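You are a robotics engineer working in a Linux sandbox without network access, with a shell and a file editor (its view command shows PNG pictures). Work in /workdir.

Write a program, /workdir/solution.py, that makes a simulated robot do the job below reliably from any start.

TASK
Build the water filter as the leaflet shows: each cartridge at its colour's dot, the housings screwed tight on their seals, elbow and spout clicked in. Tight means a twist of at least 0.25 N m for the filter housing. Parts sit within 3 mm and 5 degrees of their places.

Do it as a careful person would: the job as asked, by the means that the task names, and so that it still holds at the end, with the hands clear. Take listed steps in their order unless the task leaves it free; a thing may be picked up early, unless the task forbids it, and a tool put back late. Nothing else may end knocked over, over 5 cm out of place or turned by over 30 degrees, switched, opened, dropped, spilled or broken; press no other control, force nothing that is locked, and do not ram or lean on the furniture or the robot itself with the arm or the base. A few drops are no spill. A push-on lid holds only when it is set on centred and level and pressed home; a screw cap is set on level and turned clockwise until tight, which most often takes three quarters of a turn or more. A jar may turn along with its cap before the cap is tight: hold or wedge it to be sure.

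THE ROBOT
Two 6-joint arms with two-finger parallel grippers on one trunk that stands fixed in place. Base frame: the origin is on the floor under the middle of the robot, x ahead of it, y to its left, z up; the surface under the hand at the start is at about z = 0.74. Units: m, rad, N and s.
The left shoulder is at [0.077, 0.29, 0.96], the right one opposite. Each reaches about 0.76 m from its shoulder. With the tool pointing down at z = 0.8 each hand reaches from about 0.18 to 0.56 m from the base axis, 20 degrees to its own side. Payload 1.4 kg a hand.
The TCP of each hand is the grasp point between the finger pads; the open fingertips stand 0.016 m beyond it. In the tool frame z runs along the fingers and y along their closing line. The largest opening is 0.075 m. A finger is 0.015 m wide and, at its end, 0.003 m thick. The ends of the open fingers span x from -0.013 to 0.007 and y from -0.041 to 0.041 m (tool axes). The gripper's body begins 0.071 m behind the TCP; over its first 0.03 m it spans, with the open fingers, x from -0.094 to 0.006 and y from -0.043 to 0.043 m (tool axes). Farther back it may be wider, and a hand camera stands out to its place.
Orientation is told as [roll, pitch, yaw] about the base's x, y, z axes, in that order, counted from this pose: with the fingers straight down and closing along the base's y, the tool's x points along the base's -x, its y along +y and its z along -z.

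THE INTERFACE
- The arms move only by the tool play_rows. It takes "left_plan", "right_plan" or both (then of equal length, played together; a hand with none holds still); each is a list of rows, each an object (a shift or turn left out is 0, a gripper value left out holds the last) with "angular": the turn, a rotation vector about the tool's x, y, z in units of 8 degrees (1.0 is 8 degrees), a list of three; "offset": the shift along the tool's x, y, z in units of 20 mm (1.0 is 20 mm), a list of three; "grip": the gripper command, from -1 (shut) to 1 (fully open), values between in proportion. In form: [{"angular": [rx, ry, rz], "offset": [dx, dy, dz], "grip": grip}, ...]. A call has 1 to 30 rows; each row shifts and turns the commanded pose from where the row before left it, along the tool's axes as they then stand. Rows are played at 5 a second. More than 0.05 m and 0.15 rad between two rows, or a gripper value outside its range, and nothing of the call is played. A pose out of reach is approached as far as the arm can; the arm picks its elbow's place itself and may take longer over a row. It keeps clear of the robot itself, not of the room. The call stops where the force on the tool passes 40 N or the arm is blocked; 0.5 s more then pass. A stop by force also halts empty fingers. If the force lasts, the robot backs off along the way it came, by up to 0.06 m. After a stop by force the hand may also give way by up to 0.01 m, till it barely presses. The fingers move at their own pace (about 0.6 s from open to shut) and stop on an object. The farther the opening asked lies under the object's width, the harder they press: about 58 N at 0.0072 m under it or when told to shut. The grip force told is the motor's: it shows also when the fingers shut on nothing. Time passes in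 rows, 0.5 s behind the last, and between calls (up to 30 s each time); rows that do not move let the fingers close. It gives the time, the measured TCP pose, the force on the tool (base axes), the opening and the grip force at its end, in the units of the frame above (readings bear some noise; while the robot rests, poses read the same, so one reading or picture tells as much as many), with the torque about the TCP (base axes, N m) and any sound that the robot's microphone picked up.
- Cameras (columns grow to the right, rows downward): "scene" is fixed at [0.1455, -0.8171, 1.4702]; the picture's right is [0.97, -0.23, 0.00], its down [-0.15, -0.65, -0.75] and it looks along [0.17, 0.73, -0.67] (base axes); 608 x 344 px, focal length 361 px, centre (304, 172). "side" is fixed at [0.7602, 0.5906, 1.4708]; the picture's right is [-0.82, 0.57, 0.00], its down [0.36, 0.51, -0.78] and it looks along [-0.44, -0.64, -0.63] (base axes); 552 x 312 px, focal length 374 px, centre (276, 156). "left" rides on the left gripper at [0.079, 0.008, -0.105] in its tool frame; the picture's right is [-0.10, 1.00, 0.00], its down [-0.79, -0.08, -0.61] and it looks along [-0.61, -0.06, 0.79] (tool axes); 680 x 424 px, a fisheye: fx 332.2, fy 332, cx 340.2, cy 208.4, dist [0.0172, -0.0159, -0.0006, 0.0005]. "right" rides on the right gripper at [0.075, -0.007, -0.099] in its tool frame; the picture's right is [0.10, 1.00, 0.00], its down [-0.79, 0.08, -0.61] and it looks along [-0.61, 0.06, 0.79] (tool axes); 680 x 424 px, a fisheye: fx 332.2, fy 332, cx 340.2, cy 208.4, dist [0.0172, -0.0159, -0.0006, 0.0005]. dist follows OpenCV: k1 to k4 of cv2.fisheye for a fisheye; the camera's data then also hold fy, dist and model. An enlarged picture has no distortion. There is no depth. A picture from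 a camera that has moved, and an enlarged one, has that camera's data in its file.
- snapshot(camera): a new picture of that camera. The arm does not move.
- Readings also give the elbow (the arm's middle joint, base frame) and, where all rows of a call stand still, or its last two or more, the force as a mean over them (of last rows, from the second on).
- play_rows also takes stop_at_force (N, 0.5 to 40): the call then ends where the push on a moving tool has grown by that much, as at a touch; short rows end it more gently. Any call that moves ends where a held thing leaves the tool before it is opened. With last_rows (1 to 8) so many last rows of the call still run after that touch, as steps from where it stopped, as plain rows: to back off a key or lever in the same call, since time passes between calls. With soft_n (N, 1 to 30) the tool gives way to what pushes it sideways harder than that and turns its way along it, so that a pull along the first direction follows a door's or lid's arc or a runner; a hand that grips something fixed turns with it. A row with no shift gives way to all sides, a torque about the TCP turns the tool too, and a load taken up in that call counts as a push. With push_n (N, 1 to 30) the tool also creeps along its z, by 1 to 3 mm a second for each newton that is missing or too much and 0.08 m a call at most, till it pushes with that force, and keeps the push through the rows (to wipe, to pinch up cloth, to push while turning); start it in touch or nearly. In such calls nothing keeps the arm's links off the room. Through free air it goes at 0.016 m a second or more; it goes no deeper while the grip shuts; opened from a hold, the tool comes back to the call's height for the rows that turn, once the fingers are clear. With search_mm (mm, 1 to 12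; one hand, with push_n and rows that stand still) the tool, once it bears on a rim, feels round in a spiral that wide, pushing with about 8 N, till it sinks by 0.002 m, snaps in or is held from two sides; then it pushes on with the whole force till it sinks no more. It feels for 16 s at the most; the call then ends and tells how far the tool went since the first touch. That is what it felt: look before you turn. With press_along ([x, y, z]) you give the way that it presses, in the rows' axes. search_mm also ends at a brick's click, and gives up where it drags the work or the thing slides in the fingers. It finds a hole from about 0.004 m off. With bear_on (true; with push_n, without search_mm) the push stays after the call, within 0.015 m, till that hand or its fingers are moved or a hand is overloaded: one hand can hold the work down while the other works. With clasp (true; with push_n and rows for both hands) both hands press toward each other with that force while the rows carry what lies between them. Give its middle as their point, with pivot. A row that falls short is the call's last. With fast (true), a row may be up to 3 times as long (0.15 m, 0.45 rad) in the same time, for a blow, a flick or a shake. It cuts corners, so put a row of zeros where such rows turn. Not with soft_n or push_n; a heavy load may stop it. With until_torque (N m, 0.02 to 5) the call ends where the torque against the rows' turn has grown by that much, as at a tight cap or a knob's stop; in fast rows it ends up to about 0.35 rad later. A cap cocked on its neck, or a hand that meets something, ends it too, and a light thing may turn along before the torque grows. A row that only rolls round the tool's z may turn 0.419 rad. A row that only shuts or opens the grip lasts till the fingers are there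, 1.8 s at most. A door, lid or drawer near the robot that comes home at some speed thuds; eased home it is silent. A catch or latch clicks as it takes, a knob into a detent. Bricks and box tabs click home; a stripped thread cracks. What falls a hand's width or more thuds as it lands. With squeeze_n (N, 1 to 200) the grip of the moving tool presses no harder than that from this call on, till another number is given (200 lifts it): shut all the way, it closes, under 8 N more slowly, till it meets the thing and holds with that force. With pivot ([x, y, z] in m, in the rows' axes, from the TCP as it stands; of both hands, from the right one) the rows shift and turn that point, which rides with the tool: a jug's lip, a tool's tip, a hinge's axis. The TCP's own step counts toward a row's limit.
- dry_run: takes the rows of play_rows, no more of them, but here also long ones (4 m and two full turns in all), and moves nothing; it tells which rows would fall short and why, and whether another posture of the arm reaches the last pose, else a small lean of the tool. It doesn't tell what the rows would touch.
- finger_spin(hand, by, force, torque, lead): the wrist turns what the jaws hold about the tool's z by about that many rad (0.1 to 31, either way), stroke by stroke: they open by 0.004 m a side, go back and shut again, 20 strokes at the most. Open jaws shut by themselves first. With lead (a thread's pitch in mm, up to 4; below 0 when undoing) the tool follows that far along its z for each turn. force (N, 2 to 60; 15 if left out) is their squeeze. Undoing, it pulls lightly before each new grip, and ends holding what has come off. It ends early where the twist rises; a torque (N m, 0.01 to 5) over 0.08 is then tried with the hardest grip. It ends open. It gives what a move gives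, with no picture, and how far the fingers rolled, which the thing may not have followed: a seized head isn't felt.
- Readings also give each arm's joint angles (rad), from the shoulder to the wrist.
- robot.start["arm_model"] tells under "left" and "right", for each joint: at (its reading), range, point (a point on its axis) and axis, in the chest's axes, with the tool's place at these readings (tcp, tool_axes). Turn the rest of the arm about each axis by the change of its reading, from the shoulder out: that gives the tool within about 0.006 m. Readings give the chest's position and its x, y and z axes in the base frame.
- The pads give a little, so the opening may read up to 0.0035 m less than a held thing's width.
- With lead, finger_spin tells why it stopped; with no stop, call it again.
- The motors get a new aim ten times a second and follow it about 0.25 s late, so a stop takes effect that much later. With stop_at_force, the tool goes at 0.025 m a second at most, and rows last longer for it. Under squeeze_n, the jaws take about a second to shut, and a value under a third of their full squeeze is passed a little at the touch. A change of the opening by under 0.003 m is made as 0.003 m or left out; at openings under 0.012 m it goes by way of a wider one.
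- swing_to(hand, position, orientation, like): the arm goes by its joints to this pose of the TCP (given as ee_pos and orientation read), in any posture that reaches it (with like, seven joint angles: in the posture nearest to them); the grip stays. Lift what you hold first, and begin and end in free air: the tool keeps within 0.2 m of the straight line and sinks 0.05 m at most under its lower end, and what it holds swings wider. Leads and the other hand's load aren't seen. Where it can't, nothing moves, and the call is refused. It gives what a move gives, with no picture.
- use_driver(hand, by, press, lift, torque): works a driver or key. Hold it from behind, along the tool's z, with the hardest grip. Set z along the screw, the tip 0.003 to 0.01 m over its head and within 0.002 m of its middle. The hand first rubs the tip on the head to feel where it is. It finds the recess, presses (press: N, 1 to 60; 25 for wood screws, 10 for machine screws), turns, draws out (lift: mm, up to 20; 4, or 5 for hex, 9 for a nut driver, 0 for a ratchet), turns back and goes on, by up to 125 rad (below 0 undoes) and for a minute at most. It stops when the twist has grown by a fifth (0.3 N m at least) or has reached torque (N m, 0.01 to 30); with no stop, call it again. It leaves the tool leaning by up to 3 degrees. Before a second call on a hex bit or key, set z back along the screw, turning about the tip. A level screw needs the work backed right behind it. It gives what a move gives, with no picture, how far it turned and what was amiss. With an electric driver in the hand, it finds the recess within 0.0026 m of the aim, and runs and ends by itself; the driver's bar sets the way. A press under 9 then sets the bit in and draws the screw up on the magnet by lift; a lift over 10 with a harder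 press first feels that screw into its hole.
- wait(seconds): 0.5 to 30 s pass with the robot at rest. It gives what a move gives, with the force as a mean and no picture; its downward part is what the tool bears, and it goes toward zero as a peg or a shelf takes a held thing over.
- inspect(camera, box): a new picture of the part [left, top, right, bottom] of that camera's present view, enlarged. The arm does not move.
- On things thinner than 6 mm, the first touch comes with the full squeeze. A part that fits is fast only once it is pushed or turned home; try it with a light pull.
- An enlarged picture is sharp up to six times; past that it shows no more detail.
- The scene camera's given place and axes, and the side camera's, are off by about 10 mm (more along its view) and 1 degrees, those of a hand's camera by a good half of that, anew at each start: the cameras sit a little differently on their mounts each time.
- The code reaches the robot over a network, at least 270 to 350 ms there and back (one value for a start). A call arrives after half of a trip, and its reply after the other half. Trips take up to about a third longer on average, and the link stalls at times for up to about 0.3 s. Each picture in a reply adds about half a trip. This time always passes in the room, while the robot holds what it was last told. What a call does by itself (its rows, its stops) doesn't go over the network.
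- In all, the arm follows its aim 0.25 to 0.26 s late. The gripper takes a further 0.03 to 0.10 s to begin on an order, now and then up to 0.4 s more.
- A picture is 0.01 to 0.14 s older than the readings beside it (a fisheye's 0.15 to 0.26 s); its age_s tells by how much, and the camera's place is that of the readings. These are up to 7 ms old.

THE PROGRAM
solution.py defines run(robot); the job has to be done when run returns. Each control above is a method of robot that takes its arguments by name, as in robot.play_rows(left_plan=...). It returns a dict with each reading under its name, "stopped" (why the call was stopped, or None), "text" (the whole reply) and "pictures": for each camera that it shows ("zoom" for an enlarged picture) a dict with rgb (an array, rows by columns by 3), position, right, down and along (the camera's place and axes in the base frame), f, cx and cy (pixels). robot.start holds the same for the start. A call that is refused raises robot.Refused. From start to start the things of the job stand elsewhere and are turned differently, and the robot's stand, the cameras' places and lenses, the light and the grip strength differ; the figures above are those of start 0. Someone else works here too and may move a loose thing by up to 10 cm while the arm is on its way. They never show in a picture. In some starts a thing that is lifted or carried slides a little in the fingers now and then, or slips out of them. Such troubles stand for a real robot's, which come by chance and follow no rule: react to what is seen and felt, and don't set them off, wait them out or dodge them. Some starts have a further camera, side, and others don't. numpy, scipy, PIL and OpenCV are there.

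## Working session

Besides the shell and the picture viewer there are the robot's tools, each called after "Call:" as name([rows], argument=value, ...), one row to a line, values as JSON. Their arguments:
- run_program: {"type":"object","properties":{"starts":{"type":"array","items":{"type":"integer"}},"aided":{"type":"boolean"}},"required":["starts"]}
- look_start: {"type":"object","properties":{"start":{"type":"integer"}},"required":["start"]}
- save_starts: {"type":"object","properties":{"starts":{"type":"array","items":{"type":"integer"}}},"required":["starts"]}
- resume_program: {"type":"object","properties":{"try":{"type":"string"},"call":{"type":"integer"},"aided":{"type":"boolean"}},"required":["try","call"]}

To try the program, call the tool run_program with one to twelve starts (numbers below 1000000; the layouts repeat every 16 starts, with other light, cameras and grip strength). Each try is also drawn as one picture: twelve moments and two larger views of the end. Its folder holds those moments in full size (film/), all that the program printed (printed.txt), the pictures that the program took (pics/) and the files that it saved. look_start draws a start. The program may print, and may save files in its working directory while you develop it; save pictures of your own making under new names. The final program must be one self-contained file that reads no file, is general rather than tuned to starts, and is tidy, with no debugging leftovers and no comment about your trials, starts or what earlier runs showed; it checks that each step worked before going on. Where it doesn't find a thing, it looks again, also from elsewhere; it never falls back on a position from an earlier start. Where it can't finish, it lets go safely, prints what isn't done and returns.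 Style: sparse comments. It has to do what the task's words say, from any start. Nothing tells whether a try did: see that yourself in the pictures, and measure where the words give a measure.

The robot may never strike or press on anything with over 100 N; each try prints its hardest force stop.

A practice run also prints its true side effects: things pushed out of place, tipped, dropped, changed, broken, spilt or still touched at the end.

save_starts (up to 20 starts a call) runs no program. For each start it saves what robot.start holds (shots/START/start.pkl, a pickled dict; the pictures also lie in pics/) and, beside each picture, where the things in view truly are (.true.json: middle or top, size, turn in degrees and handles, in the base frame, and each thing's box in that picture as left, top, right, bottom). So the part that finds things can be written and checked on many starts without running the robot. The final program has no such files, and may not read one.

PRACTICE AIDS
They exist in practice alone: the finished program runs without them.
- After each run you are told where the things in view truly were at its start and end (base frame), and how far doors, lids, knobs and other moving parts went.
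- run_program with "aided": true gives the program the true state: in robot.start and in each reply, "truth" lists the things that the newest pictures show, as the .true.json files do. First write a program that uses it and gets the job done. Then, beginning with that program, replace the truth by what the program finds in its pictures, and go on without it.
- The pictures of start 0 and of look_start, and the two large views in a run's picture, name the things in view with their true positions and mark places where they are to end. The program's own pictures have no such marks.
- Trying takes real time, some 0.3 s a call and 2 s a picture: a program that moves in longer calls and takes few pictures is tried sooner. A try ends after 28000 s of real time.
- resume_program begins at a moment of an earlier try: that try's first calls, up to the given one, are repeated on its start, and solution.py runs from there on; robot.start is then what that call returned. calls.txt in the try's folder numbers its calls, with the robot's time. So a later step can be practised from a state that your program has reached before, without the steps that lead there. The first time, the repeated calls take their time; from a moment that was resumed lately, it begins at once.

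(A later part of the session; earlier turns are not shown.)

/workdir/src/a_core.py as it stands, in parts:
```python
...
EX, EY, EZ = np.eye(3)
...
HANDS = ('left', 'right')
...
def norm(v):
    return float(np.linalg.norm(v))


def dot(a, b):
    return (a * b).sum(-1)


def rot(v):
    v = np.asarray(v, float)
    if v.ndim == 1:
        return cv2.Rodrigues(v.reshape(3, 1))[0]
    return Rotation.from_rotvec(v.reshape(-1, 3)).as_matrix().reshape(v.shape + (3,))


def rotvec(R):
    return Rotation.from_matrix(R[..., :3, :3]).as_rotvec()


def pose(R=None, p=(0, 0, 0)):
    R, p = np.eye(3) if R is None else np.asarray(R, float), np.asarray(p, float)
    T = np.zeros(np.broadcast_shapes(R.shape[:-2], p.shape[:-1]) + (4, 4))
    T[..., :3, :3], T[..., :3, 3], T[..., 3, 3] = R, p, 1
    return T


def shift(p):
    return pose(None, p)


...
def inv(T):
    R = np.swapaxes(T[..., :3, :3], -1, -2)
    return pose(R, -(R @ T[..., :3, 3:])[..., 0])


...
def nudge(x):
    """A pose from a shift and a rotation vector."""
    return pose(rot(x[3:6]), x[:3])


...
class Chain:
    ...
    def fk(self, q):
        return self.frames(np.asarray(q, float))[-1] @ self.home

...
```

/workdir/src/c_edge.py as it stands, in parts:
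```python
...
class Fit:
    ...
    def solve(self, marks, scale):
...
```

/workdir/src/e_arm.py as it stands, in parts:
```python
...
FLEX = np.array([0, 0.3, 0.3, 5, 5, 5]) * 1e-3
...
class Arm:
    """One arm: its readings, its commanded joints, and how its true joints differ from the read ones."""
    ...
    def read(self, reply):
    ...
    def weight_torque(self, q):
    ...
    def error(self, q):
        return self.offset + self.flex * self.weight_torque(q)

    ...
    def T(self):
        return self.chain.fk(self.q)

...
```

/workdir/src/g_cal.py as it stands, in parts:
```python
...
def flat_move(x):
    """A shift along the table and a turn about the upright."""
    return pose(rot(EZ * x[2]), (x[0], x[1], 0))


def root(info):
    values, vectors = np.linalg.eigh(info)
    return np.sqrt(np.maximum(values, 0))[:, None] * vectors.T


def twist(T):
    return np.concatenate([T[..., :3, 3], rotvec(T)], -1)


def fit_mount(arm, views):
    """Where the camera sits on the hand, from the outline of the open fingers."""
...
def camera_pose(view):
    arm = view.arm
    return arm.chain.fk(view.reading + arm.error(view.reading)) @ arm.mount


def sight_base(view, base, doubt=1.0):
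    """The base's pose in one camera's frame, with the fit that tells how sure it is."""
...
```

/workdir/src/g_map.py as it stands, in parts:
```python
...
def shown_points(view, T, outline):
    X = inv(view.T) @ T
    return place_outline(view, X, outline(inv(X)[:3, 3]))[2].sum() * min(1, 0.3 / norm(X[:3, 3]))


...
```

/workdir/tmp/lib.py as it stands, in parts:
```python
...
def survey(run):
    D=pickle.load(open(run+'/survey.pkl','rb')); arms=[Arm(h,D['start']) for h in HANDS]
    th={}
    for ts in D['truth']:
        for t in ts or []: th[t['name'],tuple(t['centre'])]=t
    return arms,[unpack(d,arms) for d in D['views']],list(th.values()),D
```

Call:
run_program(starts=[16,17,18,19,20,21,22,23], aided=true)

```text
start 16: the program ran to its end; ended at 115 s after 54 calls; force stops 0; side effects: none; picture: runs/009_start16/film.png
truly, at the start (base frame, m): water filter base middle [0.56, 0.073, 0.77], turned -94.0 degrees; red seal middle [0.22, 0.035, 0.751], turned -86.0 degrees; white filter cartridge middle [0.27, -0.461, 0.789], turned 1.0 degrees; red seal middle [0.227, -0.054, 0.751], turned -86.0 degrees; black filter cartridge middle [0.313, -0.314, 0.789], turned 12.0 degrees; red seal middle [0.234, -0.144, 0.751], turned -86.0 degrees; green filter cartridge middle [0.337, -0.447, 0.789], turned 48.0 degrees; filter housing middle [0.292, 0.15, 0.769], turned -91.0 degrees; filter housing middle [0.327, 0.36, 0.769], turned 28.0 degrees; filter housing middle [0.426, 0.126, 0.769], turned 106.0 degrees; swan-neck spout middle [0.487, -0.237, 0.747], turned -93.0 degrees; blue inlet elbow middle [0.434, -0.491, 0.748], turned -124.0 degrees; wooden rest middle [0.227, -0.054, 0.744], turned -86.0 degrees
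truly, at the end (base frame, m): water filter base middle [0.56, 0.073, 0.77], turned -94.0 degrees; red seal middle [0.22, 0.035, 0.751], turned -86.0 degrees; white filter cartridge middle [0.27, -0.461, 0.789], turned 1.0 degrees; red seal middle [0.227, -0.054, 0.751], turned -86.0 degrees; black filter cartridge middle [0.313, -0.314, 0.789], turned 12.0 degrees; red seal middle [0.234, -0.144, 0.751], turned -86.0 degrees; green filter cartridge middle [0.337, -0.447, 0.789], turned 48.0 degrees; filter housing middle [0.292, 0.15, 0.769], turned -91.0 degrees; filter housing middle [0.327, 0.36, 0.769], turned 28.0 degrees; filter housing middle [0.426, 0.126, 0.769], turned 106.0 degrees; swan-neck spout middle [0.487, -0.237, 0.747], turned -93.0 degrees; blue inlet elbow middle [0.434, -0.491, 0.748], turned -124.0 degrees; leaflet middle [0.746, -0.07, 0.873], turned -91.0 degrees; wooden rest middle [0.227, -0.054, 0.744], turned -86.0 degrees
cpu 5.8 25 [0.5506 0.0715] -94.5

start 17: the program ran to its end; ended at 108 s after 49 calls; force stops 0; side effects: none; picture: runs/009_start17/film.png
truly, at the start (base frame, m): water filter base middle [0.469, 0.025, 0.77], turned 131.0 degrees; red seal middle [0.258, 0.098, 0.751], turned -91.0 degrees; white filter cartridge middle [0.223, -0.382, 0.789], turned 133.0 degrees; red seal middle [0.256, 0.008, 0.751], turned -91.0 degrees; black filter cartridge middle [0.316, -0.201, 0.789], turned 120.0 degrees; red seal middle [0.255, -0.082, 0.751], turned -91.0 degrees; green filter cartridge middle [0.31, -0.397, 0.789], turned -3.0 degrees; filter housing middle [0.241, 0.23, 0.769], turned -35.0 degrees; filter housing middle [0.273, 0.408, 0.769], turned 39.0 degrees; filter housing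 middle [0.485, 0.29, 0.769], turned 146.0 degrees; swan-neck spout middle [0.493, -0.259, 0.747], turned -86.0 degrees; blue inlet elbow middle [0.407, -0.403, 0.748], turned -104.0 degrees; wooden rest middle [0.256, 0.008, 0.744], turned -91.0 degrees
truly, at the end (base frame, m): water filter base middle [0.469, 0.025, 0.77], turned 131.0 degrees; red seal middle [0.258, 0.098, 0.751], turned -91.0 degrees; white filter cartridge middle [0.223, -0.382, 0.789], turned 133.0 degrees; red seal middle [0.256, 0.008, 0.751], turned -91.0 degrees; black filter cartridge middle [0.316, -0.201, 0.789], turned 120.0 degrees; red seal middle [0.255, -0.082, 0.751], turned -91.0 degrees; green filter cartridge middle [0.31, -0.397, 0.789], turned -3.0 degrees; filter housing middle [0.241, 0.23, 0.769], turned -35.0 degrees; filter housing middle [0.273, 0.408, 0.769], turned 39.0 degrees; filter housing middle [0.485, 0.29, 0.769], turned 146.0 degrees; swan-neck spout middle [0.493, -0.259, 0.747], turned -86.0 degrees; blue inlet elbow middle [0.407, -0.403, 0.748], turned -104.0 degrees; wooden rest middle [0.256, 0.008, 0.744], turned -91.0 degrees; leaflet middle [0.745, 0.02, 0.873], turned -91.0 degrees
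cpu 5.3 22 [0.4602 0.0146] 129.8

start 18: the program ran to its end; ended at 107 s after 48 calls; force stops 0; side effects: none; picture: runs/009_start18/film.png
truly, at the start (base frame, m): water filter base middle [0.49, -0.016, 0.77], turned -90.0 degrees; red seal middle [0.259, -0.004, 0.751], turned -95.0 degrees; white filter cartridge middle [0.249, -0.478, 0.789], turned 151.0 degrees; red seal middle [0.252, -0.094, 0.751], turned -95.0 degrees; black filter cartridge middle [0.237, -0.276, 0.789], turned 157.0 degrees; red seal middle [0.245, -0.183, 0.751], turned -95.0 degrees; green filter cartridge middle [0.391, -0.497, 0.789], turned -150.0 degrees; filter housing middle [0.199, 0.168, 0.769], turned 90.0 degrees; filter housing middle [0.233, 0.315, 0.798], turned -80.0 degrees; filter housing middle [0.343, 0.156, 0.769], turned -180.0 degrees; swan-neck spout middle [0.477, -0.286, 0.747], turned -89.0 degrees; blue inlet elbow middle [0.444, -0.38, 0.748], turned -62.0 degrees; wooden rest middle [0.252, -0.094, 0.744], turned -95.0 degrees
truly, at the end (base frame, m): water filter base middle [0.49, -0.016, 0.77], turned -90.0 degrees; red seal middle [0.259, -0.004, 0.751], turned -95.0 degrees; white filter cartridge middle [0.249, -0.478, 0.789], turned 151.0 degrees; red seal middle [0.252, -0.094, 0.751], turned -95.0 degrees; black filter cartridge middle [0.237, -0.276, 0.789], turned 157.0 degrees; red seal middle [0.245, -0.183, 0.751], turned -95.0 degrees; green filter cartridge middle [0.391, -0.497, 0.789], turned -150.0 degrees; filter housing middle [0.199, 0.168, 0.769], turned 90.0 degrees; filter housing middle [0.233, 0.315, 0.798], turned -80.0 degrees; filter housing middle [0.343, 0.156, 0.769], turned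 -180.0 degrees; swan-neck spout middle [0.477, -0.286, 0.747], turned -89.0 degrees; blue inlet elbow middle [0.444, -0.38, 0.748], turned -62.0 degrees; wooden rest middle [0.252, -0.094, 0.744], turned -95.0 degrees; leaflet middle [0.698, -0.07, 0.873], turned -93.0 degrees
cpu 5.7 22 [ 0.492 -0.018] -90.2

start 19: the program ran to its end; ended at 112 s after 49 calls; force stops 0; side effects: none; picture: runs/009_start19/film.png
truly, at the start (base frame, m): water filter base middle [0.467, 0.0, 0.77], turned 59.0 degrees; red seal middle [0.234, 0.078, 0.751], turned -84.0 degrees; white filter cartridge middle [0.291, -0.294, 0.789], turned -8.0 degrees; red seal middle [0.244, -0.012, 0.751], turned -84.0 degrees; black filter cartridge middle [0.252, -0.196, 0.789], turned 57.0 degrees; red seal middle [0.254, -0.101, 0.751], turned -84.0 degrees; green filter cartridge middle [0.366, -0.345, 0.789], turned -101.0 degrees; filter housing middle [0.251, 0.244, 0.769], turned -170.0 degrees; filter housing middle [0.314, 0.374, 0.769], turned -14.0 degrees; filter housing middle [0.471, 0.264, 0.769], turned -92.0 degrees; swan-neck spout middle [0.455, -0.247, 0.747], turned -90.0 degrees; blue inlet elbow middle [0.56, -0.38, 0.748], turned -123.0 degrees; wooden rest middle [0.244, -0.012, 0.744], turned -84.0 degrees
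truly, at the end (base frame, m): water filter base middle [0.467, 0.0, 0.77], turned 59.0 degrees; red seal middle [0.234, 0.078, 0.751], turned -84.0 degrees; white filter cartridge middle [0.291, -0.294, 0.789], turned -8.0 degrees; red seal middle [0.244, -0.012, 0.751], turned -84.0 degrees; black filter cartridge middle [0.252, -0.196, 0.789], turned 57.0 degrees; red seal middle [0.254, -0.101, 0.751], turned -84.0 degrees; green filter cartridge middle [0.366, -0.345, 0.789], turned -101.0 degrees; filter housing middle [0.251, 0.244, 0.769], turned -170.0 degrees; filter housing middle [0.314, 0.374, 0.769], turned -14.0 degrees; filter housing middle [0.471, 0.264, 0.769], turned -92.0 degrees; swan-neck spout middle [0.455, -0.247, 0.747], turned -90.0 degrees; blue inlet elbow middle [0.56, -0.38, 0.748], turned -123.0 degrees; wooden rest middle [0.244, -0.012, 0.744], turned -84.0 degrees; leaflet middle [0.721, -0.001, 0.873], turned -91.0 degrees
cpu 5.0 22 [0.4697 0.0082] 60.0

start 20: the program crashed; ended at 115 s after 53 calls; force stops 0; side effects: none; picture: runs/009_start20/film.png
truly, at the start (base frame, m): water filter base middle [0.491, 0.054, 0.77], turned -89.0 degrees; red seal middle [0.36, 0.074, 0.751], turned -90.0 degrees; white filter cartridge middle [0.456, -0.34, 0.789], turned 118.0 degrees; red seal middle [0.36, -0.016, 0.751], turned -90.0 degrees; black filter cartridge middle [0.372, -0.185, 0.789], turned -150.0 degrees; red seal middle [0.36, -0.106, 0.751], turned -90.0 degrees; green filter cartridge middle [0.357, -0.326, 0.789], turned 12.0 degrees; filter housing middle [0.356, 0.335, 0.769], turned 27.0 degrees; filter housing middle [0.505, 0.492, 0.769], turned 94.0 degrees; filter housing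 middle [0.508, 0.314, 0.769], turned 20.0 degrees; swan-neck spout middle [0.558, -0.195, 0.747], turned -94.0 degrees; blue inlet elbow middle [0.569, -0.308, 0.748], turned -119.0 degrees; wooden rest middle [0.36, -0.016, 0.744], turned -90.0 degrees; leaflet middle [0.718, 0.142, 0.873], turned -91.0 degrees
truly, at the end (base frame, m): water filter base middle [0.491, 0.054, 0.77], turned -89.0 degrees; red seal middle [0.36, 0.074, 0.751], turned -90.0 degrees; white filter cartridge middle [0.456, -0.34, 0.789], turned 118.0 degrees; red seal middle [0.36, -0.016, 0.751], turned -90.0 degrees; black filter cartridge middle [0.372, -0.185, 0.789], turned -150.0 degrees; red seal middle [0.36, -0.106, 0.751], turned -90.0 degrees; green filter cartridge middle [0.357, -0.326, 0.789], turned 12.0 degrees; filter housing middle [0.356, 0.335, 0.769], turned 27.0 degrees; filter housing middle [0.505, 0.492, 0.769], turned 94.0 degrees; filter housing middle [0.508, 0.314, 0.769], turned 20.0 degrees; swan-neck spout middle [0.558, -0.195, 0.747], turned -94.0 degrees; blue inlet elbow middle [0.569, -0.308, 0.748], turned -119.0 degrees; wooden rest middle [0.36, -0.016, 0.744], turned -90.0 degrees; leaflet middle [0.718, 0.142, 0.873], turned -91.0 degrees
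cpu 8.1 24 [0.4813 0.0517] -89.1
Traceback (most recent call last):
  File "solution.py", line 1228, in run
    d=unit(C[:,:3,3]-p); ch=[int(d[:,2].argmax())]
                                 ~~~~~~~~~~~~~^^
ValueError: attempt to get argmax of an empty sequence

start 21: the program ran to its end; ended at 222 s after 110 calls; force stops 0; side effects: none; picture: runs/009_start21/film.png
truly, at the start (base frame, m): water filter base middle [0.578, -0.045, 0.77], turned -105.0 degrees; red seal middle [0.326, 0.014, 0.751], turned -94.0 degrees; white filter cartridge middle [0.344, -0.442, 0.789], turned 53.0 degrees; red seal middle [0.319, -0.075, 0.751], turned -94.0 degrees; black filter cartridge middle [0.347, -0.262, 0.789], turned 109.0 degrees; red seal middle [0.312, -0.165, 0.751], turned -94.0 degrees; green filter cartridge middle [0.424, -0.388, 0.789], turned 95.0 degrees; filter housing middle [0.298, 0.197, 0.769], turned -3.0 degrees; filter housing middle [0.515, 0.329, 0.769], turned -39.0 degrees; filter housing middle [0.444, 0.188, 0.769], turned -140.0 degrees; swan-neck spout middle [0.505, -0.299, 0.747], turned -91.0 degrees; blue inlet elbow middle [0.506, -0.441, 0.748], turned -59.0 degrees; wooden rest middle [0.319, -0.075, 0.744], turned -94.0 degrees
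truly, at the end (base frame, m): water filter base middle [0.578, -0.045, 0.77], turned -105.0 degrees; red seal middle [0.326, 0.014, 0.751], turned -94.0 degrees; white filter cartridge middle [0.344, -0.442, 0.789], turned 53.0 degrees; red seal middle [0.319, -0.075, 0.751], turned -94.0 degrees; black filter cartridge middle [0.347, -0.262, 0.789], turned 109.0 degrees; red seal middle [0.312, -0.165, 0.751], turned -94.0 degrees; green filter cartridge middle [0.424, -0.388, 0.789], turned 95.0 degrees; filter housing middle [0.298, 0.197, 0.769], turned -3.0 degrees; filter housing middle [0.515, 0.329, 0.769], turned -39.0 degrees; filter housing middle [0.444, 0.188, 0.769], turned -140.0 degrees; swan-neck spout middle [0.505, -0.299, 0.747], turned -91.0 degrees; blue inlet elbow middle [0.506, -0.441, 0.748], turned -59.0 degrees; wooden rest middle [0.319, -0.075, 0.744], turned -94.0 degrees; leaflet middle [0.799, -0.025, 0.873], turned -91.0 degrees
cpu 5.8 28 [ 0.5736 -0.0405] -105.0

start 22: the program ran to its end; ended at 113 s after 49 calls; force stops 0; side effects: none; picture: runs/009_start22/film.png
truly, at the start (base frame, m): water filter base middle [0.511, 0.074, 0.77], turned -82.0 degrees; red seal middle [0.383, 0.145, 0.751], turned -100.0 degrees; white filter cartridge middle [0.418, -0.188, 0.789], turned -137.0 degrees; red seal middle [0.368, 0.056, 0.751], turned -100.0 degrees; black filter cartridge middle [0.328, -0.134, 0.789], turned -133.0 degrees; red seal middle [0.353, -0.033, 0.751], turned -100.0 degrees; green filter cartridge middle [0.396, -0.277, 0.789], turned 11.0 degrees; filter housing middle [0.33, 0.276, 0.769], turned -31.0 degrees; filter housing middle [0.528, 0.512, 0.769], turned -101.0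 degrees; filter housing middle [0.58, 0.372, 0.769], turned -162.0 degrees; swan-neck spout middle [0.583, -0.199, 0.747], turned -97.0 degrees; blue inlet elbow middle [0.589, -0.301, 0.748], turned -116.0 degrees; wooden rest middle [0.368, 0.056, 0.744], turned -100.0 degrees
truly, at the end (base frame, m): water filter base middle [0.511, 0.074, 0.77], turned -82.0 degrees; red seal middle [0.383, 0.145, 0.751], turned -100.0 degrees; white filter cartridge middle [0.418, -0.188, 0.789], turned -137.0 degrees; red seal middle [0.368, 0.056, 0.751], turned -100.0 degrees; black filter cartridge middle [0.328, -0.134, 0.789], turned -133.0 degrees; red seal middle [0.353, -0.033, 0.751], turned -100.0 degrees; green filter cartridge middle [0.396, -0.277, 0.789], turned 11.0 degrees; filter housing middle [0.33, 0.276, 0.769], turned -31.0 degrees; filter housing middle [0.528, 0.512, 0.769], turned -101.0 degrees; filter housing middle [0.58, 0.372, 0.769], turned -162.0 degrees; swan-neck spout middle [0.583, -0.199, 0.747], turned -97.0 degrees; blue inlet elbow middle [0.589, -0.301, 0.748], turned -116.0 degrees; wooden rest middle [0.368, 0.056, 0.744], turned -100.0 degrees; leaflet middle [0.852, 0.204, 0.873], turned -89.0 degrees
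cpu 6.1 23 [0.5078 0.0653] -83.0

start 23: the program ran to its end; ended at 208 s after 99 calls; force stops 0; side effects: none; picture: runs/009_start23/film.png
truly, at the start (base frame, m): water filter base middle [0.427, -0.038, 0.77], turned -88.0 degrees; red seal middle [0.316, 0.05, 0.751], turned -90.0 degrees; white filter cartridge middle [0.295, -0.341, 0.789], turned -26.0 degrees; red seal middle [0.317, -0.04, 0.751], turned -90.0 degrees; black filter cartridge middle [0.278, -0.258, 0.789], turned -157.0 degrees; red seal middle [0.318, -0.13, 0.751], turned -90.0 degrees; green filter cartridge middle [0.289, -0.489, 0.789], turned 156.0 degrees; filter housing middle [0.285, 0.245, 0.769], turned 138.0 degrees; filter housing middle [0.345, 0.356, 0.769], turned 2.0 degrees; filter housing middle [0.48, 0.213, 0.769], turned -139.0 degrees; swan-neck spout middle [0.468, -0.314, 0.747], turned -84.0 degrees; blue inlet elbow middle [0.555, -0.424, 0.748], turned -56.0 degrees; wooden rest middle [0.317, -0.04, 0.744], turned -90.0 degrees
truly, at the end (base frame, m): water filter base middle [0.427, -0.038, 0.77], turned -88.0 degrees; red seal middle [0.316, 0.05, 0.751], turned -90.0 degrees; white filter cartridge middle [0.295, -0.341, 0.789], turned -26.0 degrees; red seal middle [0.317, -0.04, 0.751], turned -90.0 degrees; black filter cartridge middle [0.278, -0.258, 0.789], turned -157.0 degrees; red seal middle [0.318, -0.13, 0.751], turned -90.0 degrees; green filter cartridge middle [0.289, -0.489, 0.789], turned 156.0 degrees; filter housing middle [0.285, 0.245, 0.769], turned 138.0 degrees; filter housing middle [0.345, 0.356, 0.769], turned 2.0 degrees; filter housing middle [0.48, 0.213, 0.769], turned -139.0 degrees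; swan-neck spout middle [0.468, -0.314, 0.747], turned -84.0 degrees; blue inlet elbow middle [0.555, -0.424, 0.748], turned -56.0 degrees; wooden rest middle [0.317, -0.04, 0.744], turned -90.0 degrees; leaflet middle [0.757, 0.012, 0.873], turned -79.0 degrees
cpu 5.4 21 [ 0.4239 -0.038 ] -88.1
```

```bash
cd /workdir; cat > tmp/c3.py <<'E'
exec(open('tmp/lib.py').read())
out={}
for run in sys.argv[1:]:
    arms,V,th,D=survey(run)
    for a in arms: fit_mount(a,[v for v in V if v.arm is a][:6])
    for a,c in zip(arms,D['cal']): a.offset,a.flex,a.mount=c
    b=[t for t in th if 'base' in t['name']][0]; Bt=pose(rot(EZ*np.radians(b['yaw'])),b['centre'][:2]+[.74]); B=D['B']
    S=[]
    for v in V:
        v.T=camera_pose(v)
        if shown_points(v,B,base_outline)>70:
            X,f=sight_base(v,B,.5)
            if f.share>.65 and f.count>70: S.append((v.arm.name,v.reading,X,f.info,f.share,f.count))
    out[run]=dict(S=S,B=B,Bt=Bt,fingers=[a.fingers for a in arms],start={k:v for k,v in D['start'].items()})
    print(run,(B[:2,3]-Bt[:2,3])*1000)
    for a in arms:
        print('  ',np.degrees(a.offset).round(1),(a.flex*1000).round(1),(a.mount[:3,3]*1000).round(1),(a.fingers[0][:3,3]*1000).round(1),np.degrees(rotvec(inv(a.fingers[0])@a.mount)).round(2))
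        if run==sys.argv[1]:
          for n,q,X,info,sh,c in S:
            if n==a.name:
                P=inv(a.chain.fk(q+a.error(q))@a.mount)@B; E=inv(P)@X
                print('      ',q.round(2),(twist(E)[:3]*1000).round(1),np.degrees(twist(E)[3:]).round(2),round(sh,2),c,'range ratio',round(norm(X[:3,3])/norm(P[:3,3]),4))
pickle.dump(out,open('tmp/sight.pkl','wb'))
E
python tmp/c3.py runs/009_start{17,16,18,19,20,21,22,23}
```

```text
runs/009_start17 [ -8.7583 -10.444 ]
   [ 1.8 -0.1  0.5 -0.6  1.3 -0.2] [-0.   0.4  0.5  5.4  3.5  5. ] [  77.2    9.7 -105.9] [  77.5    9.3 -105.7] [ 0.2  -0.17 -0.02]
       [ 0.64 -0.12  2.17  0.95  1.78  0.56] [-0.8 -0.3 -0.8] [ 0.32 -0.04 -0.13] 0.93 114 range ratio 1.0027
       [-0.33  0.26  1.62  1.45  1.21  0.17] [ 0.6  0.9 -0.8] [ 0.49 -0.34 -0.03] 0.95 252 range ratio 1.0004
       [ 0.2   0.8   0.92  1.43  1.48 -0.41] [ 1.2 -1.2  0.7] [ 0.4  -0.07  0.03] 0.98 148 range ratio 0.9959
       [0.48 0.77 0.97 1.29 1.69 0.72] [-0.7  0.4  0.5] [ 0.36  0.08 -0.13] 0.89 187 range ratio 0.9991
       [-0.87 -0.26  2.3   0.98  1.29 -0.86] [ 0.4 -3.2 -4.8] [ 0.05 -0.58 -0.01] 0.92 240 range ratio 1.0025
       [ 0.22  0.29  1.72  1.02  1.19 -1.63] [0.5 0.9 0.1] [ 0.58 -0.09 -0.27] 0.93 247 range ratio 1.0001
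       [ 0.99  0.32  1.83  0.64  2.13 -1.78] [ 0.8  1.5 -0.3] [ 0.46 -0.1  -0.09] 0.83 246 range ratio 0.9999
       [ 0.93  0.99  0.68  1.27  2.09 -1.75] [ 0.7  0.5 -0.7] [ 0.38 -0.2   0.17] 0.81 244 range ratio 1.0022
       [0.31 0.65 1.45 0.68 0.93 1.83] [ 0.4 -0.5  1.3] [ 0.07 -0.03  0.03] 0.85 165 range ratio 0.9959
   [-1.   0.   0.9  2.3  1.3 -2.7] [0.  0.4 0.7 6.6 4.2 5. ] [  86.6   -5.2 -115.2] [  86.6   -5.3 -115.3] [ 0.02 -0.07 -0.03]
       [0.28 0.34 1.79 1.2  1.31 0.62] [-1.3  2.5  0.3] [ 0.1  -0.25 -0.3 ] 0.94 152 range ratio 0.9955
       [0.36 0.52 1.33 1.41 1.35 0.33] [ 0.8  1.7 -0.3] [ 0.18 -0.07  0.12] 0.95 167 range ratio 0.9984
       [ 0.69  1.05  0.5   1.17  1.36 -1.63] [  0.1 -22.3  12.2] [-2.62 -0.79 -0.18] 0.83 147 range ratio 0.953
       [-0.64  0.45  1.57  1.42  1.3  -0.64] [-1.9  1.1 -1.1] [ 0.21 -0.09 -0.12] 0.96 186 range ratio 0.9983
       [-0.37  0.2   1.8   1.1   1.13 -0.57] [0.2 0.2 1. ] [-0.05 -0.04  0.12] 0.89 200 range ratio 0.999
       [ 0.94 -0.12  1.94  1.28  1.82  1.  ] [-0.4 -0.6  0.4] [ 0.01 -0.01 -0.08] 0.85 188 range ratio 1.0005
       [0.64 0.75 0.97 1.22 1.74 2.02] [-0.7 -0.5 -0.4] [-0.01  0.04 -0.01] 0.91 160 range ratio 1.0019
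       [ 1.23  0.5   1.62  0.67  2.14 -1.67] [ 1.8  0.8 -0. ] [ 0.18 -0.46  0.28] 0.81 184 range ratio 0.9982
runs/009_start16 [-9.3967 -1.4766]
   [ 0.8  0.1  0.   1.1  0.9 -1.5] [-0.   0.2  0.4  5.2  4.4  5. ] [  87.     5.1 -116.4] [  87.1    4.6 -117. ] [-0.09 -0.21 -0.  ]
   [-0.3  0.2 -0.1  2.3  0.9  3.1] [0.  0.6 0.4 7.1 5.  5. ] [  84.9  -10.3 -103.6] [  84.8  -10.4 -103.6] [-0.04 -0.03  0.01]
runs/009_start18 [ 2.0134 -2.0234]
   [ 0.1 -0.4  0.2 -2.1 -1.7 -3.5] [0.  0.7 0.3 4.4 5.7 5. ] [  87.7    8.1 -109.8] [  87.8    7.5 -109.5] [ 0.07 -0.25  0.01]
   [-0.5 -0.   0.1 -0.6  0.5  2.8] [-0.   0.5  0.3  4.9  5.5  5. ] [  74.4   -5.3 -105.8] [  74.5   -5.3 -105.8] [0.03 0.01 0.02]
runs/009_start19 [2.742 8.238]
   [-1.   0.  -0.   0.   0.1 -0.6] [-0.   0.5  0.3  5.   3.4  5. ] [  81.3    2.6 -101.9] [  81.2    2.5 -102.3] [-0.1  -0.02 -0.01]
   [ 0.7  0.1 -0.2 -2.  -0.3  1.4] [0.  0.3 0.4 7.  6.2 5. ] [  83.7   -4.3 -106.1] [  83.5   -4.9 -106.1] [-0.05 -0.25 -0.03]
runs/009_start20 [-9.6771 -2.3364]
   [-1.1 -0.1  0.8  1.2 -2.4  4. ] [0.  0.1 0.7 6.2 5.3 5. ] [  77.2   12.5 -106.1] [  77.    13.  -106.3] [-0.05  0.21 -0.01]
   [-1.1 -0.1  0.2  2.  -1.7  1.9] [0.  1.2 0.6 8.4 4.4 5. ] [  78.6   -5.7 -113.7] [  78.4   -6.4 -113.4] [-0.03 -0.3   0.01]
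runs/009_start21 [-4.4309  4.5182]
   [-1.   0.2 -0.1  1.9 -0.9 -1.3] [0.  0.7 0.4 6.5 3.5 5. ] [  76.9   11.4 -107.6] [  77.4   10.9 -107.5] [ 0.24 -0.21 -0.  ]
   [ 0.8 -0.1  0.  -0.2  0.1 -3.3] [0.  0.4 0.4 5.5 5.  5. ] [ 77.   -8.5 -99.5] [ 77.   -8.4 -99.6] [-0.04  0.06 -0.02]
runs/009_start22 [-3.2035 -8.663 ]
   [ 0.6  0.   0.1 -0.7 -1.3 -1. ] [0.  0.4 0.5 6.4 5.3 5. ] [  81.     4.2 -118.6] [  80.7    4.3 -118.1] [-0.04  0.04  0.01]
   [-2.1  0.4 -0.1  2.6 -2.1 -1.2] [0.  0.8 0.4 8.  4.4 5. ] [  83.9   -6.2 -105.2] [  84.1   -6.7 -104.8] [ 0.23 -0.2  -0.03]
runs/009_start23 [-3.0927 -0.0364]
   [-0.5  0.3 -0.   0.4 -0.8  1. ] [0.  0.4 0.3 5.4 4.8 5. ] [  88.3   12.3 -108.3] [  88.2   11.9 -108.2] [-0.05 -0.18 -0.04]
   [ 0.2 -0.5  0.4 -0.6  1.2  0.8] [-0.   1.1  0.5  6.5  4.1  5.1] [  74.4  -10.7 -100.2] [  74.3  -10.4 -100.4] [-0.12  0.09 -0.  ]
```

```bash
cd /workdir; cat > tmp/c4.py <<'E'
exec(open('tmp/lib.py').read())
O=pickle.load(open('tmp/sight.pkl','rb'))
def cal(d,floor,extra,verbose=False):
    arms=[Arm(h,d['start']) for h in HANDS]
    for a,f in zip(arms,d['fingers']): a.fingers=f
    per=np.r_[0.012,0.012,0.012,0.035,0.035,0.045,1e-6,0.0006,0.0006,[0.002]*3,[0.01]*6,extra]
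    n=len(per); spread=np.r_[per,per,.05,.05,.3]; base=d['Bt']; sets=[]
    for a in arms:
        own=[s for s in d['S'] if s[0]==a.name]; q=np.array([s[1] for s in own])
        sets.append((q,a.weight_torque(q),np.array([s[2] for s in own]),np.array([root(np.linalg.inv(np.linalg.inv(s[3]+100*np.eye(6))+np.diag(floor)**2)) for s in own])))
    def misses(x):
        pri=[(x/spread)[-3:]]; R=[]
        for k,(a,(q,tq,seen,W)) in enumerate(zip(arms,sets)):
            e=x[n*k:n*k+n]; pri+=[e[:12]/per[:12],root(a.fingers[1])@e[12:18],e[18:]/per[18:]]
            tool=nudge(e[18:24])@a.chain.fk(q+e[:6]+(FLEX+e[6:12])*tq)
            X=nudge(e[12:18])@inv(tool@a.fingers[0])@base@flat_move(x[-3:]); X[:,2,3]*=1+e[24]
            R.append((W@twist(X@inv(seen))[...,None])[...,0])
        return np.concatenate(pri),np.vstack(R)
    x=np.zeros(len(spread))
    for it,sc in enumerate((1e5,1e4,300,100,30,15,15,15)):
        p,r=misses(x); w=1/np.sqrt(1+dot(r,r)/sc)[:,None]
        f=lambda p,r:np.r_[p,(r*w).ravel()]
        J=np.stack([(f(*misses(x+dd))-f(p,r))/1e-3 for dd in np.diag(spread*1e-3)],1)
        x=x-spread*np.linalg.solve(J.T@J,J.T@f(p,r))
    p,r=misses(x); sd=np.sqrt(np.diag(np.linalg.inv(J.T@J)))*spread
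    return x,sd,np.median(dot(r,r)),p@p,n
for name,floor,extra in (('plain',[.0004]*3+[.002]*3,[1e-7]*7),('zs',[.0004]*3+[.002]*3,[1e-7]*6+[.01]),('armbase',[.0004]*3+[.002]*3,[.003]*3+[.004]*3+[1e-7]),('both',[.0004]*3+[.002]*3,[.003]*3+[.004]*3+[.01])):
    print(name)
    for run,d in O.items():
        x,sd,m,pp,n=cal(d,floor,extra)
        print('  ',run[-2:],(x[-3:]*1000).round(1),(sd[-3:]*1000).round(1),'med',m.round(1),'prior',pp.round(0),np.degrees(x[:3]).round(1),np.degrees(x[n:n+3]).round(1),(x[18:25]*1000).round(1),(x[n+18:n+25]*1000).round(1))
E
python tmp/c4.py
```

```text
plain
   17 [ -1.8  13.6 -22. ] [0.8 0.8 2.5] med 3.3 prior 17.0 [ 1.8 -0.   0.4] [-1.   0.2  0.7] [-0. -0.  0.  0. -0. -0.  0.] [ 0.  0. -0. -0.  0.  0. -0.]
   16 [  3.   -9.5 -10.4] [1.5 0.9 3.1] med 4.4 prior 9.0 [0.9 0.1 0. ] [-0.4  0.1 -0.1] [-0. -0.  0.  0. -0. -0. -0.] [ 0.  0. -0. -0.  0.  0.  0.]
   18 [ 3.   1.9 -5.8] [0.9 0.7 2.5] med 2.2 prior 8.0 [ 0.2 -0.3  0.2] [-0.5 -0.1  0.2] [-0.  0. -0. -0. -0.  0.  0.] [ 0. -0. -0.  0.  0. -0. -0.]
   19 [ 8.9  2.5 17.9] [0.9 0.8 2.5] med 4.7 prior 9.0 [-1.1 -0.  -0. ] [ 0.8  0.1 -0.1] [ 0.  0.  0.  0. -0.  0.  0.] [-0. -0. -0.  0. -0. -0. -0.]
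   20 [ 2.3 -9.9 -2.7] [1.1 0.7 2.6] med 5.9 prior 23.0 [-1.1 -0.1  0.8] [-1.2  0.   0. ] [-0.  0. -0. -0.  0.  0. -0.] [ 0. -0.  0.  0. -0. -0.  0.]
   21 [-3.5 -6.6  2.6] [1.4 0.9 3.1] med 3.5 prior 12.0 [-1.1  0.1 -0.2] [ 0.9 -0.1 -0. ] [ 0.  0.  0.  0. -0.  0. -0.] [-0. -0. -0. -0. -0. -0. -0.]
   22 [  8.1  -4.6 -18.4] [1.1 0.7 2.6] med 3.4 prior 22.0 [ 0.5 -0.   0.1] [-2.2  0.6 -0.3] [-0.  0. -0. -0. -0.  0.  0.] [ 0. -0. -0. -0.  0. -0.  0.]
   23 [-0.1 -3.3 -1.5] [0.7 0.6 2. ] med 2.7 prior 7.0 [-0.5  0.3  0. ] [ 0.3 -0.5  0.3] [ 0.  0.  0.  0. -0.  0.  0.] [-0. -0.  0.  0. -0. -0.  0.]
zs
   17 [ -1.4  13.5 -20.9] [0.8 0.9 2.7] med 4.1 prior 17.0 [1.7 0.  0.5] [-0.9  0.2  0.7] [-0.  -0.  -0.   0.  -0.  -0.   3.6] [ 0.   0.  -0.  -0.   0.   0.  -0.6]
   16 [  3.1  -9.2 -10.7] [1.5 1.  3.1] med 4.6 prior 9.0 [0.9 0.  0. ] [-0.4  0.3 -0.1] [-0.  -0.   0.   0.  -0.  -0.  -3.3] [ 0.  0. -0. -0.  0.  0.  3.]
   18 [ 2.6  1.9 -5.1] [1.  0.7 2.5] med 1.6 prior 8.0 [ 0.2 -0.3  0.2] [-0.5 -0.2  0.1] [-0.   0.  -0.  -0.  -0.   0.   1.7] [ 0.  -0.  -0.   0.   0.  -0.  -2.7]
   19 [ 9.5  2.9 20.3] [1.  0.9 2.8] med 3.9 prior 10.0 [-1.2 -0.   0.1] [ 0.8  0.  -0.2] [ 0.   0.   0.   0.  -0.   0.   3.9] [-0.  -0.  -0.   0.  -0.  -0.  -3.2]
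   20 [  2.6 -10.   -3.3] [1.1 0.7 2.7] med 6.2 prior 22.0 [-1.  -0.1  0.8] [-1.2  0.1  0.1] [-0.   0.  -0.  -0.   0.   0.  -0.4] [ 0.  -0.  -0.   0.  -0.  -0.   3.4]
   21 [-3.5 -6.5  2.5] [1.4 0.9 3.1] med 3.5 prior 12.0 [-1.1  0.1 -0.2] [ 0.9 -0.1 -0. ] [ 0.   0.   0.   0.  -0.   0.  -0.4] [-0.  -0.  -0.  -0.  -0.  -0.  -0.1]
   22 [  7.6  -4.9 -17.5] [1.1 0.7 2.6] med 2.3 prior 22.0 [0.6 0.1 0.3] [-2.1  0.6 -0.3] [-0.   0.  -0.  -0.  -0.   0.   6.2] [ 0.  -0.  -0.  -0.   0.  -0.   0.4]
   23 [-0.2 -3.6 -1.2] [0.8 0.7 2.3] med 2.2 prior 7.0 [-0.5  0.3  0.1] [ 0.3 -0.5  0.4] [ 0.  0.  0.  0. -0.  0.  3.] [-0. -0.  0.  0. -0. -0.  1.]
armbase
   17 [ 7.2 10.3 -3.9] [3.5 3.4 7.1] med 2.3 prior 17.0 [0.6 0.5 0.4] [-0.2 -0.   0.6] [-1.5 -1.4 -0.6 -1.9 -9.  -0.5  0. ] [ 1.5  1.4 -2.3 -3.1 -0.2  0.5  0. ]
   16 [ -0.2 -10.5  -4.8] [4.6 3.2 7.4] med 3.6 prior 9.0 [0.3 0.2 0.1] [-0.2 -0.  -0.1] [-0.7  0.3 -0.4  2.3 -2.6 -0.1 -0. ] [ 0.8 -0.3 -1.  -2.1  0.2  0.1  0. ]
   18 [ 1.1  1.8 -1.2] [4.  2.9 7.1] med 1.8 prior 10.0 [ 0.  -0.3  0.1] [-0.3 -0.3  0.1] [-0.5  2.  -1.3  1.6 -1.   0.4  0. ] [ 0.5 -2.  -1.5 -2.   1.3 -0.4 -0. ]
   19 [ 4.6  2.4 13. ] [3.7 3.2 7.1] med 3.0 prior 11.0 [-0.8  0.2  0.2] [ 0.5 -0.2 -0.3] [ 2.5  1.1  0.7  3.1 -4.5  0.4  0. ] [-2.5 -1.1 -3.3  0.3 -0.6 -0.4 -0. ]
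   20 [  0.8 -12.5  -3.2] [4.  2.9 7.1] med 3.7 prior 23.0 [-0.5 -0.2  0.5] [-0.9  0.2  0.1] [-0.6  4.5 -2.2 -0.1 -0.2  1.8  0. ] [ 0.6 -4.5 -0.6 -4.2 -3.1 -1.8  0. ]
   21 [ 2.4 -9.  -4.5] [4.7 3.3 7.5] med 2.8 prior 14.0 [-0.7  0.3 -0.2] [ 0.5  0.1 -0. ] [ 2.2  2.3 -0.6  3.9 -3.8  0.4  0. ] [-2.1 -2.3 -1.2 -0.9 -4.3 -0.4 -0. ]
   22 [-1.  -5.2 -4.6] [4.2 2.9 7.1] med 2.0 prior 19.0 [ 0. -0.  0.] [-1.2  0.  -0.4] [-2.3  1.8 -1.1 -2.5 -2.3  1.4  0. ] [ 2.3 -1.8 -3.4 -4.7  2.2 -1.4  0. ]
   23 [ 2.1 -7.4 -6.9] [3.6 2.9 7. ] med 2.1 prior 9.0 [-0.3  0.5  0.3] [ 0.1 -0.2  0.5] [ 0.6  0.4  0.9  1.  -3.9  0.2  0. ] [-0.6 -0.4  0.3  0.4 -5.6 -0.2  0. ]
both
   17 [ 7.3 10.4 -3.4] [3.5 3.4 7.2] med 2.3 prior 16.0 [0.6 0.4 0.4] [-0.2 -0.1  0.6] [-1.5 -1.4 -1.3 -1.7 -8.7 -0.6  2.8] [ 1.5  1.4 -2.4 -3.   0.1  0.6  1. ]
   16 [ -0.4 -10.   -4.5] [4.6 3.3 7.4] med 4.1 prior 8.0 [0.3 0.1 0.1] [-0.1  0.1 -0.2] [-0.7  0.6 -0.3  2.3 -2.6 -0.1 -3.3] [ 0.7 -0.6 -1.3 -2.4  0.7  0.1  3.5]
   18 [ 1.4  1.8 -1. ] [4.  2.9 7.1] med 1.4 prior 10.0 [ 0.1 -0.4  0.1] [-0.2 -0.3  0.1] [-0.6  2.2 -2.   2.2 -0.3  0.4  3.3] [ 0.6 -2.1 -1.1 -1.5  1.  -0.4 -1.9]
   19 [ 4.7  2.6 14.5] [3.8 3.2 7.2] med 2.6 prior 12.0 [-0.8  0.2  0.2] [ 0.6 -0.2 -0.4] [ 2.5  1.4 -0.4  3.6 -4.   0.4  4.2] [-2.5 -1.4 -3.   0.3 -0.9 -0.4 -2.4]
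   20 [  0.8 -12.5  -3.3] [4.  2.9 7.1] med 3.7 prior 23.0 [-0.5 -0.2  0.5] [-0.9  0.3  0.2] [-0.6  4.6 -2.2 -0.1 -0.2  1.8  0.3] [ 0.6 -4.6 -1.  -4.2 -2.9 -1.8  2. ]
   21 [ 2.4 -9.  -4.5] [4.7 3.3 7.5] med 2.7 prior 14.0 [-0.7  0.3 -0.2] [ 0.5  0.1 -0. ] [ 2.2  2.3 -0.6  3.9 -3.8  0.4  0.1] [-2.1 -2.3 -1.1 -1.  -4.3 -0.4 -0.4]
   22 [-0.6 -4.9 -4.5] [4.2 2.9 7.1] med 1.8 prior 19.0 [ 0.1 -0.   0.1] [-1.3  0.  -0.4] [-2.4  2.1 -1.4 -1.4 -1.2  1.4  5.7] [ 2.4 -2.1 -3.6 -4.9  2.6 -1.4  1.9]
   23 [ 2.2 -7.4 -6.7] [3.6 2.9 7.1] med 2.1 prior 9.0 [-0.2  0.5  0.3] [ 0.1 -0.2  0.5] [ 0.5  0.6  0.4  1.3 -3.5  0.2  2.5] [-0.5 -0.5  0.3  0.5 -5.6 -0.2  0.1]
```

```bash
cd /workdir; cat > tmp/c5.py <<'E'
exec(open('tmp/lib.py').read())
O=pickle.load(open('tmp/sight.pkl','rb'))
floor=[.0004]*3+[.002]*3
def cal(d,feats,bsp):
    arms=[Arm(h,d['start']) for h in HANDS]
    for a,f in zip(arms,d['fingers']): a.fingers=f
    base=d['Bt']; sets=[]
    for a in arms:
        own=[s for s in d['S'] if s[0]==a.name]; q=np.array([s[1] for s in own]); tq=a.weight_torque(q)
        F={'off':(q*0+1,[.012]*3+[.035,.035,.045]),'flex':(tq,[1e-6,.0006,.0006,.002,.002,.002]),'FLEX':(tq,[1e-6,.003,.003,.01,.01,.01]),'gain':(q-[0,.5,1.3,1,1.57,0],[.01]*6),'sin':(np.sin(q),[.01]*6),'cos':(np.cos(q),[.01]*6),'sin2':(np.sin(2*q),[.005]*6),'cos2':(np.cos(2*q),[.005]*6),'play':(np.tanh(tq/.05),[1e-6]+[.005]*5)}
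        sets.append((q+FLEX*tq,np.array([F[f][0] for f in feats if f in F]),np.array([s[2] for s in own]),np.array([root(np.linalg.inv(np.linalg.inv(s[3]+100*np.eye(6))+np.diag(floor)**2)) for s in own]),q))
    m=6*len(sets[0][1]); geo='geo' in feats; 
    per=np.r_[np.concatenate([F[f][1] for f in feats if f in F]),[.01]*6,([.002]*3+[.003]*3)*6 if geo else [], [.003] if 'z' in feats else []]; n=len(per); spread=np.r_[per,per,bsp]
    def misses(x):
        pri=[(x/spread)[-3:]]; R=[]
        for k,(a,(q,Fe,seen,W,_)) in enumerate(zip(arms,sets)):
            e=x[n*k:n*k+n]; pri+=[e[:m]/per[:m],root(a.fingers[1])@e[m:m+6],e[m+6:]/per[m+6:]]
            qq=q+(Fe*e[:m].reshape(-1,1,6)).sum(0); c=a.chain
            if geo:
                T=np.eye(4)
                for i in range(6):
                    Rr=rot((qq[:,i,None]-c.q0[i])*c.axis[i]); T=T@shift(c.point[i])@nudge(e[m+6+6*i:m+12+6*i])@shift(-c.point[i])@pose(Rr,c.point[i]-Rr@c.point[i])
                tool=T@c.home
            else: tool=c.fk(qq)
            if 'z' in feats: tool=shift(EZ*e[-1])@tool
            X=nudge(e[m:m+6])@inv(tool@a.fingers[0])@base@flat_move(x[-3:])
            R.append((W@twist(X@inv(seen))[...,None])[...,0])
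        return np.concatenate(pri),np.vstack(R)
    x=np.zeros(len(spread))
    for it,sc in enumerate((1e5,1e3,100,30,15,15)):
        p,r=misses(x); w=1/np.sqrt(1+dot(r,r)/sc)[:,None]
        f=lambda p,r:np.r_[p,(r*w).ravel()]
        J=np.stack([(f(*misses(x+dd))-f(p,r))/1e-3 for dd in np.diag(spread*1e-3)],1)
        x=x-spread*np.linalg.solve(J.T@J,J.T@f(p,r))
    p,r=misses(x)
    ev=(15*np.log1p(dot(r,r)/15)).sum()+p@p+np.linalg.slogdet(J.T@J)[1]
    return x,ev,np.median(dot(r,r)),n
for feats in (['off','flex'],['off','FLEX'],['off','flex','z'],['off','flex','gain'],['off','flex','sin','cos'],['off','flex','sin2','cos2'],['off','flex','play'],['off','flex','geo']):
    R=[cal(d,feats,[.0004,.0004,.005]) for d in O.values()]
    print(feats,'evidence',round(sum(r[1] for r in R)),np.array([r[1] for r in R]).round(0),np.array([r[2] for r in R]).round(1))
    if feats[-1] in('gain','z','FLEX'):
        for r in R: print('      ',((r[0][12:18],r[0][r[3]+12:r[3]+18]) if feats[-1]=='gain' else (r[0][6:12],r[0][r[3]+6:r[3]+12]) if feats[-1]=='FLEX' else (r[0][r[3]-1],r[0][2*r[3]-1])))
E
python tmp/c5.py
```

```text
['off', 'flex'] evidence 2487 [395. 357. 216. 288. 382. 324. 300. 224.] [ 9.5 11.3  3.1  7.4 13.5  5.2  5.5  3.3]
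['off', 'FLEX'] evidence 2455 [395. 353. 223. 273. 366. 313. 301. 231.] [12.2  8.7  2.5  4.   9.9  3.4  3.9  2.5]
       (array([ 0.    , -0.0003,  0.0008,  0.0032, -0.0121,  0.0006]), array([ 0.    , -0.0004, -0.0015,  0.0109, -0.0235, -0.    ]))
       (array([ 0.    , -0.0012, -0.0007,  0.0034, -0.0178, -0.0012]), array([ 0.    , -0.0006, -0.0031,  0.0082, -0.0042,  0.0006]))
       (array([ 0.    ,  0.0009,  0.001 , -0.0045,  0.0132,  0.0009]), array([ 0.    ,  0.0002,  0.0004, -0.    ,  0.0037,  0.0014]))
       (array([ 0.    , -0.    , -0.0006,  0.0043, -0.0188, -0.0006]), array([0.    , 0.0009, 0.0023, 0.0054, 0.0206, 0.0004]))
       (array([ 0.    , -0.0013,  0.0005,  0.0074, -0.0152, -0.001 ]), array([ 0.    ,  0.0005, -0.0033,  0.0137, -0.0104,  0.0006]))
       (array([ 0.    , -0.0001, -0.002 ,  0.0166, -0.0248,  0.0005]), array([ 0.    , -0.0002, -0.0003,  0.0023, -0.0021,  0.0003]))
       (array([0.    , 0.0004, 0.0011, 0.0049, 0.0083, 0.0002]), array([ 0.    , -0.0003, -0.0033,  0.0091, -0.012 ,  0.0022]))
       (array([ 0.    , -0.0001, -0.0007,  0.0026, -0.0067,  0.0001]), array([ 0.    ,  0.0009,  0.0004,  0.0023, -0.0102,  0.0013]))
['off', 'flex', 'z'] evidence 2480 [396. 357. 216. 278. 382. 326. 301. 224.] [ 9.9 10.9  2.8  8.2 13.8  5.2  5.6  2.9]
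       (np.float64(0.0016363012771523286), np.float64(0.000761559034220825))
       (np.float64(0.001087214397095223), np.float64(0.0018738561993657983))
       (np.float64(-0.002627856926431308), np.float64(-0.001286943750925601))
       (np.float64(0.002003927553303795), np.float64(-0.007246533449285501))
       (np.float64(0.0007193165080378319), np.float64(0.0021712081134915005))
       (np.float64(0.000952026529981938), np.float64(0.0002446114507226192))
       (np.float64(-0.0014848696642301095), np.float64(0.0007820250618710272))
       (np.float64(0.0023414697603519664), np.float64(0.0013293718820839102))
['off', 'flex', 'gain'] evidence 2451 [372. 335. 232. 276. 375. 326. 298. 237.] [ 7.9  5.2  2.1  3.4 10.1  3.8  4.3  2.5]
       (array([-0.0003, -0.0018,  0.0018, -0.003 ,  0.0081, -0.0001]), array([-0.0118, -0.0185,  0.0001, -0.0008,  0.0234,  0.0009]))
       (array([-0.0038, -0.0096,  0.0023,  0.0018,  0.0115,  0.0009]), array([-0.0148, -0.0029,  0.0044, -0.0044,  0.003 , -0.0005]))
       (array([ 0.0005,  0.0102,  0.0026,  0.0021, -0.0107, -0.0011]), array([-0.0034, -0.001 , -0.0014,  0.001 , -0.0028, -0.0003]))
       (array([-0.0033, -0.002 , -0.0003, -0.0043,  0.0096, -0.0005]), array([-0.0004,  0.0028, -0.0063, -0.0022, -0.0129,  0.0009]))
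       (array([-0.0021, -0.0097,  0.0031, -0.0042,  0.0084,  0.0005]), array([-0.0056, -0.0036, -0.0031, -0.013 ,  0.0063, -0.0005]))
       (array([-0.0035, -0.0012,  0.0023, -0.0072,  0.0157,  0.0006]), array([-0.0014,  0.    ,  0.0021,  0.0021,  0.0006, -0.0003]))
       (array([ 0.0014, -0.0006, -0.0023, -0.0062, -0.0047, -0.0005]), array([-0.0101, -0.0104, -0.0034, -0.0014,  0.007 , -0.0031]))
       (array([-0.003 , -0.0011,  0.0021, -0.0029,  0.0019, -0.0004]), array([-0.0028,  0.0033, -0.0019, -0.0057,  0.0061, -0.0008]))
['off', 'flex', 'sin', 'cos'] evidence 2441 [379. 323. 240. 280. 364. 325. 289. 243.] [7.4 2.9 1.9 2.7 7.4 3.6 2.9 2.3]
['off', 'flex', 'sin2', 'cos2'] evidence 2414 [383. 319. 234. 270. 362. 317. 296. 234.] [7.2 3.  1.6 2.8 7.2 2.8 3.2 1.5]
['off', 'flex', 'play'] evidence 2432 [375. 362. 216. 263. 381. 317. 294. 224.] [ 8.5 10.2  2.5  3.5  9.8  3.7  4.3  2.2]
['off', 'flex', 'geo'] evidence 2204 [328. 304. 228. 236. 298. 306. 269. 235.] [2.7 2.3 0.7 1.6 3.2 1.4 2.1 1.3]
```

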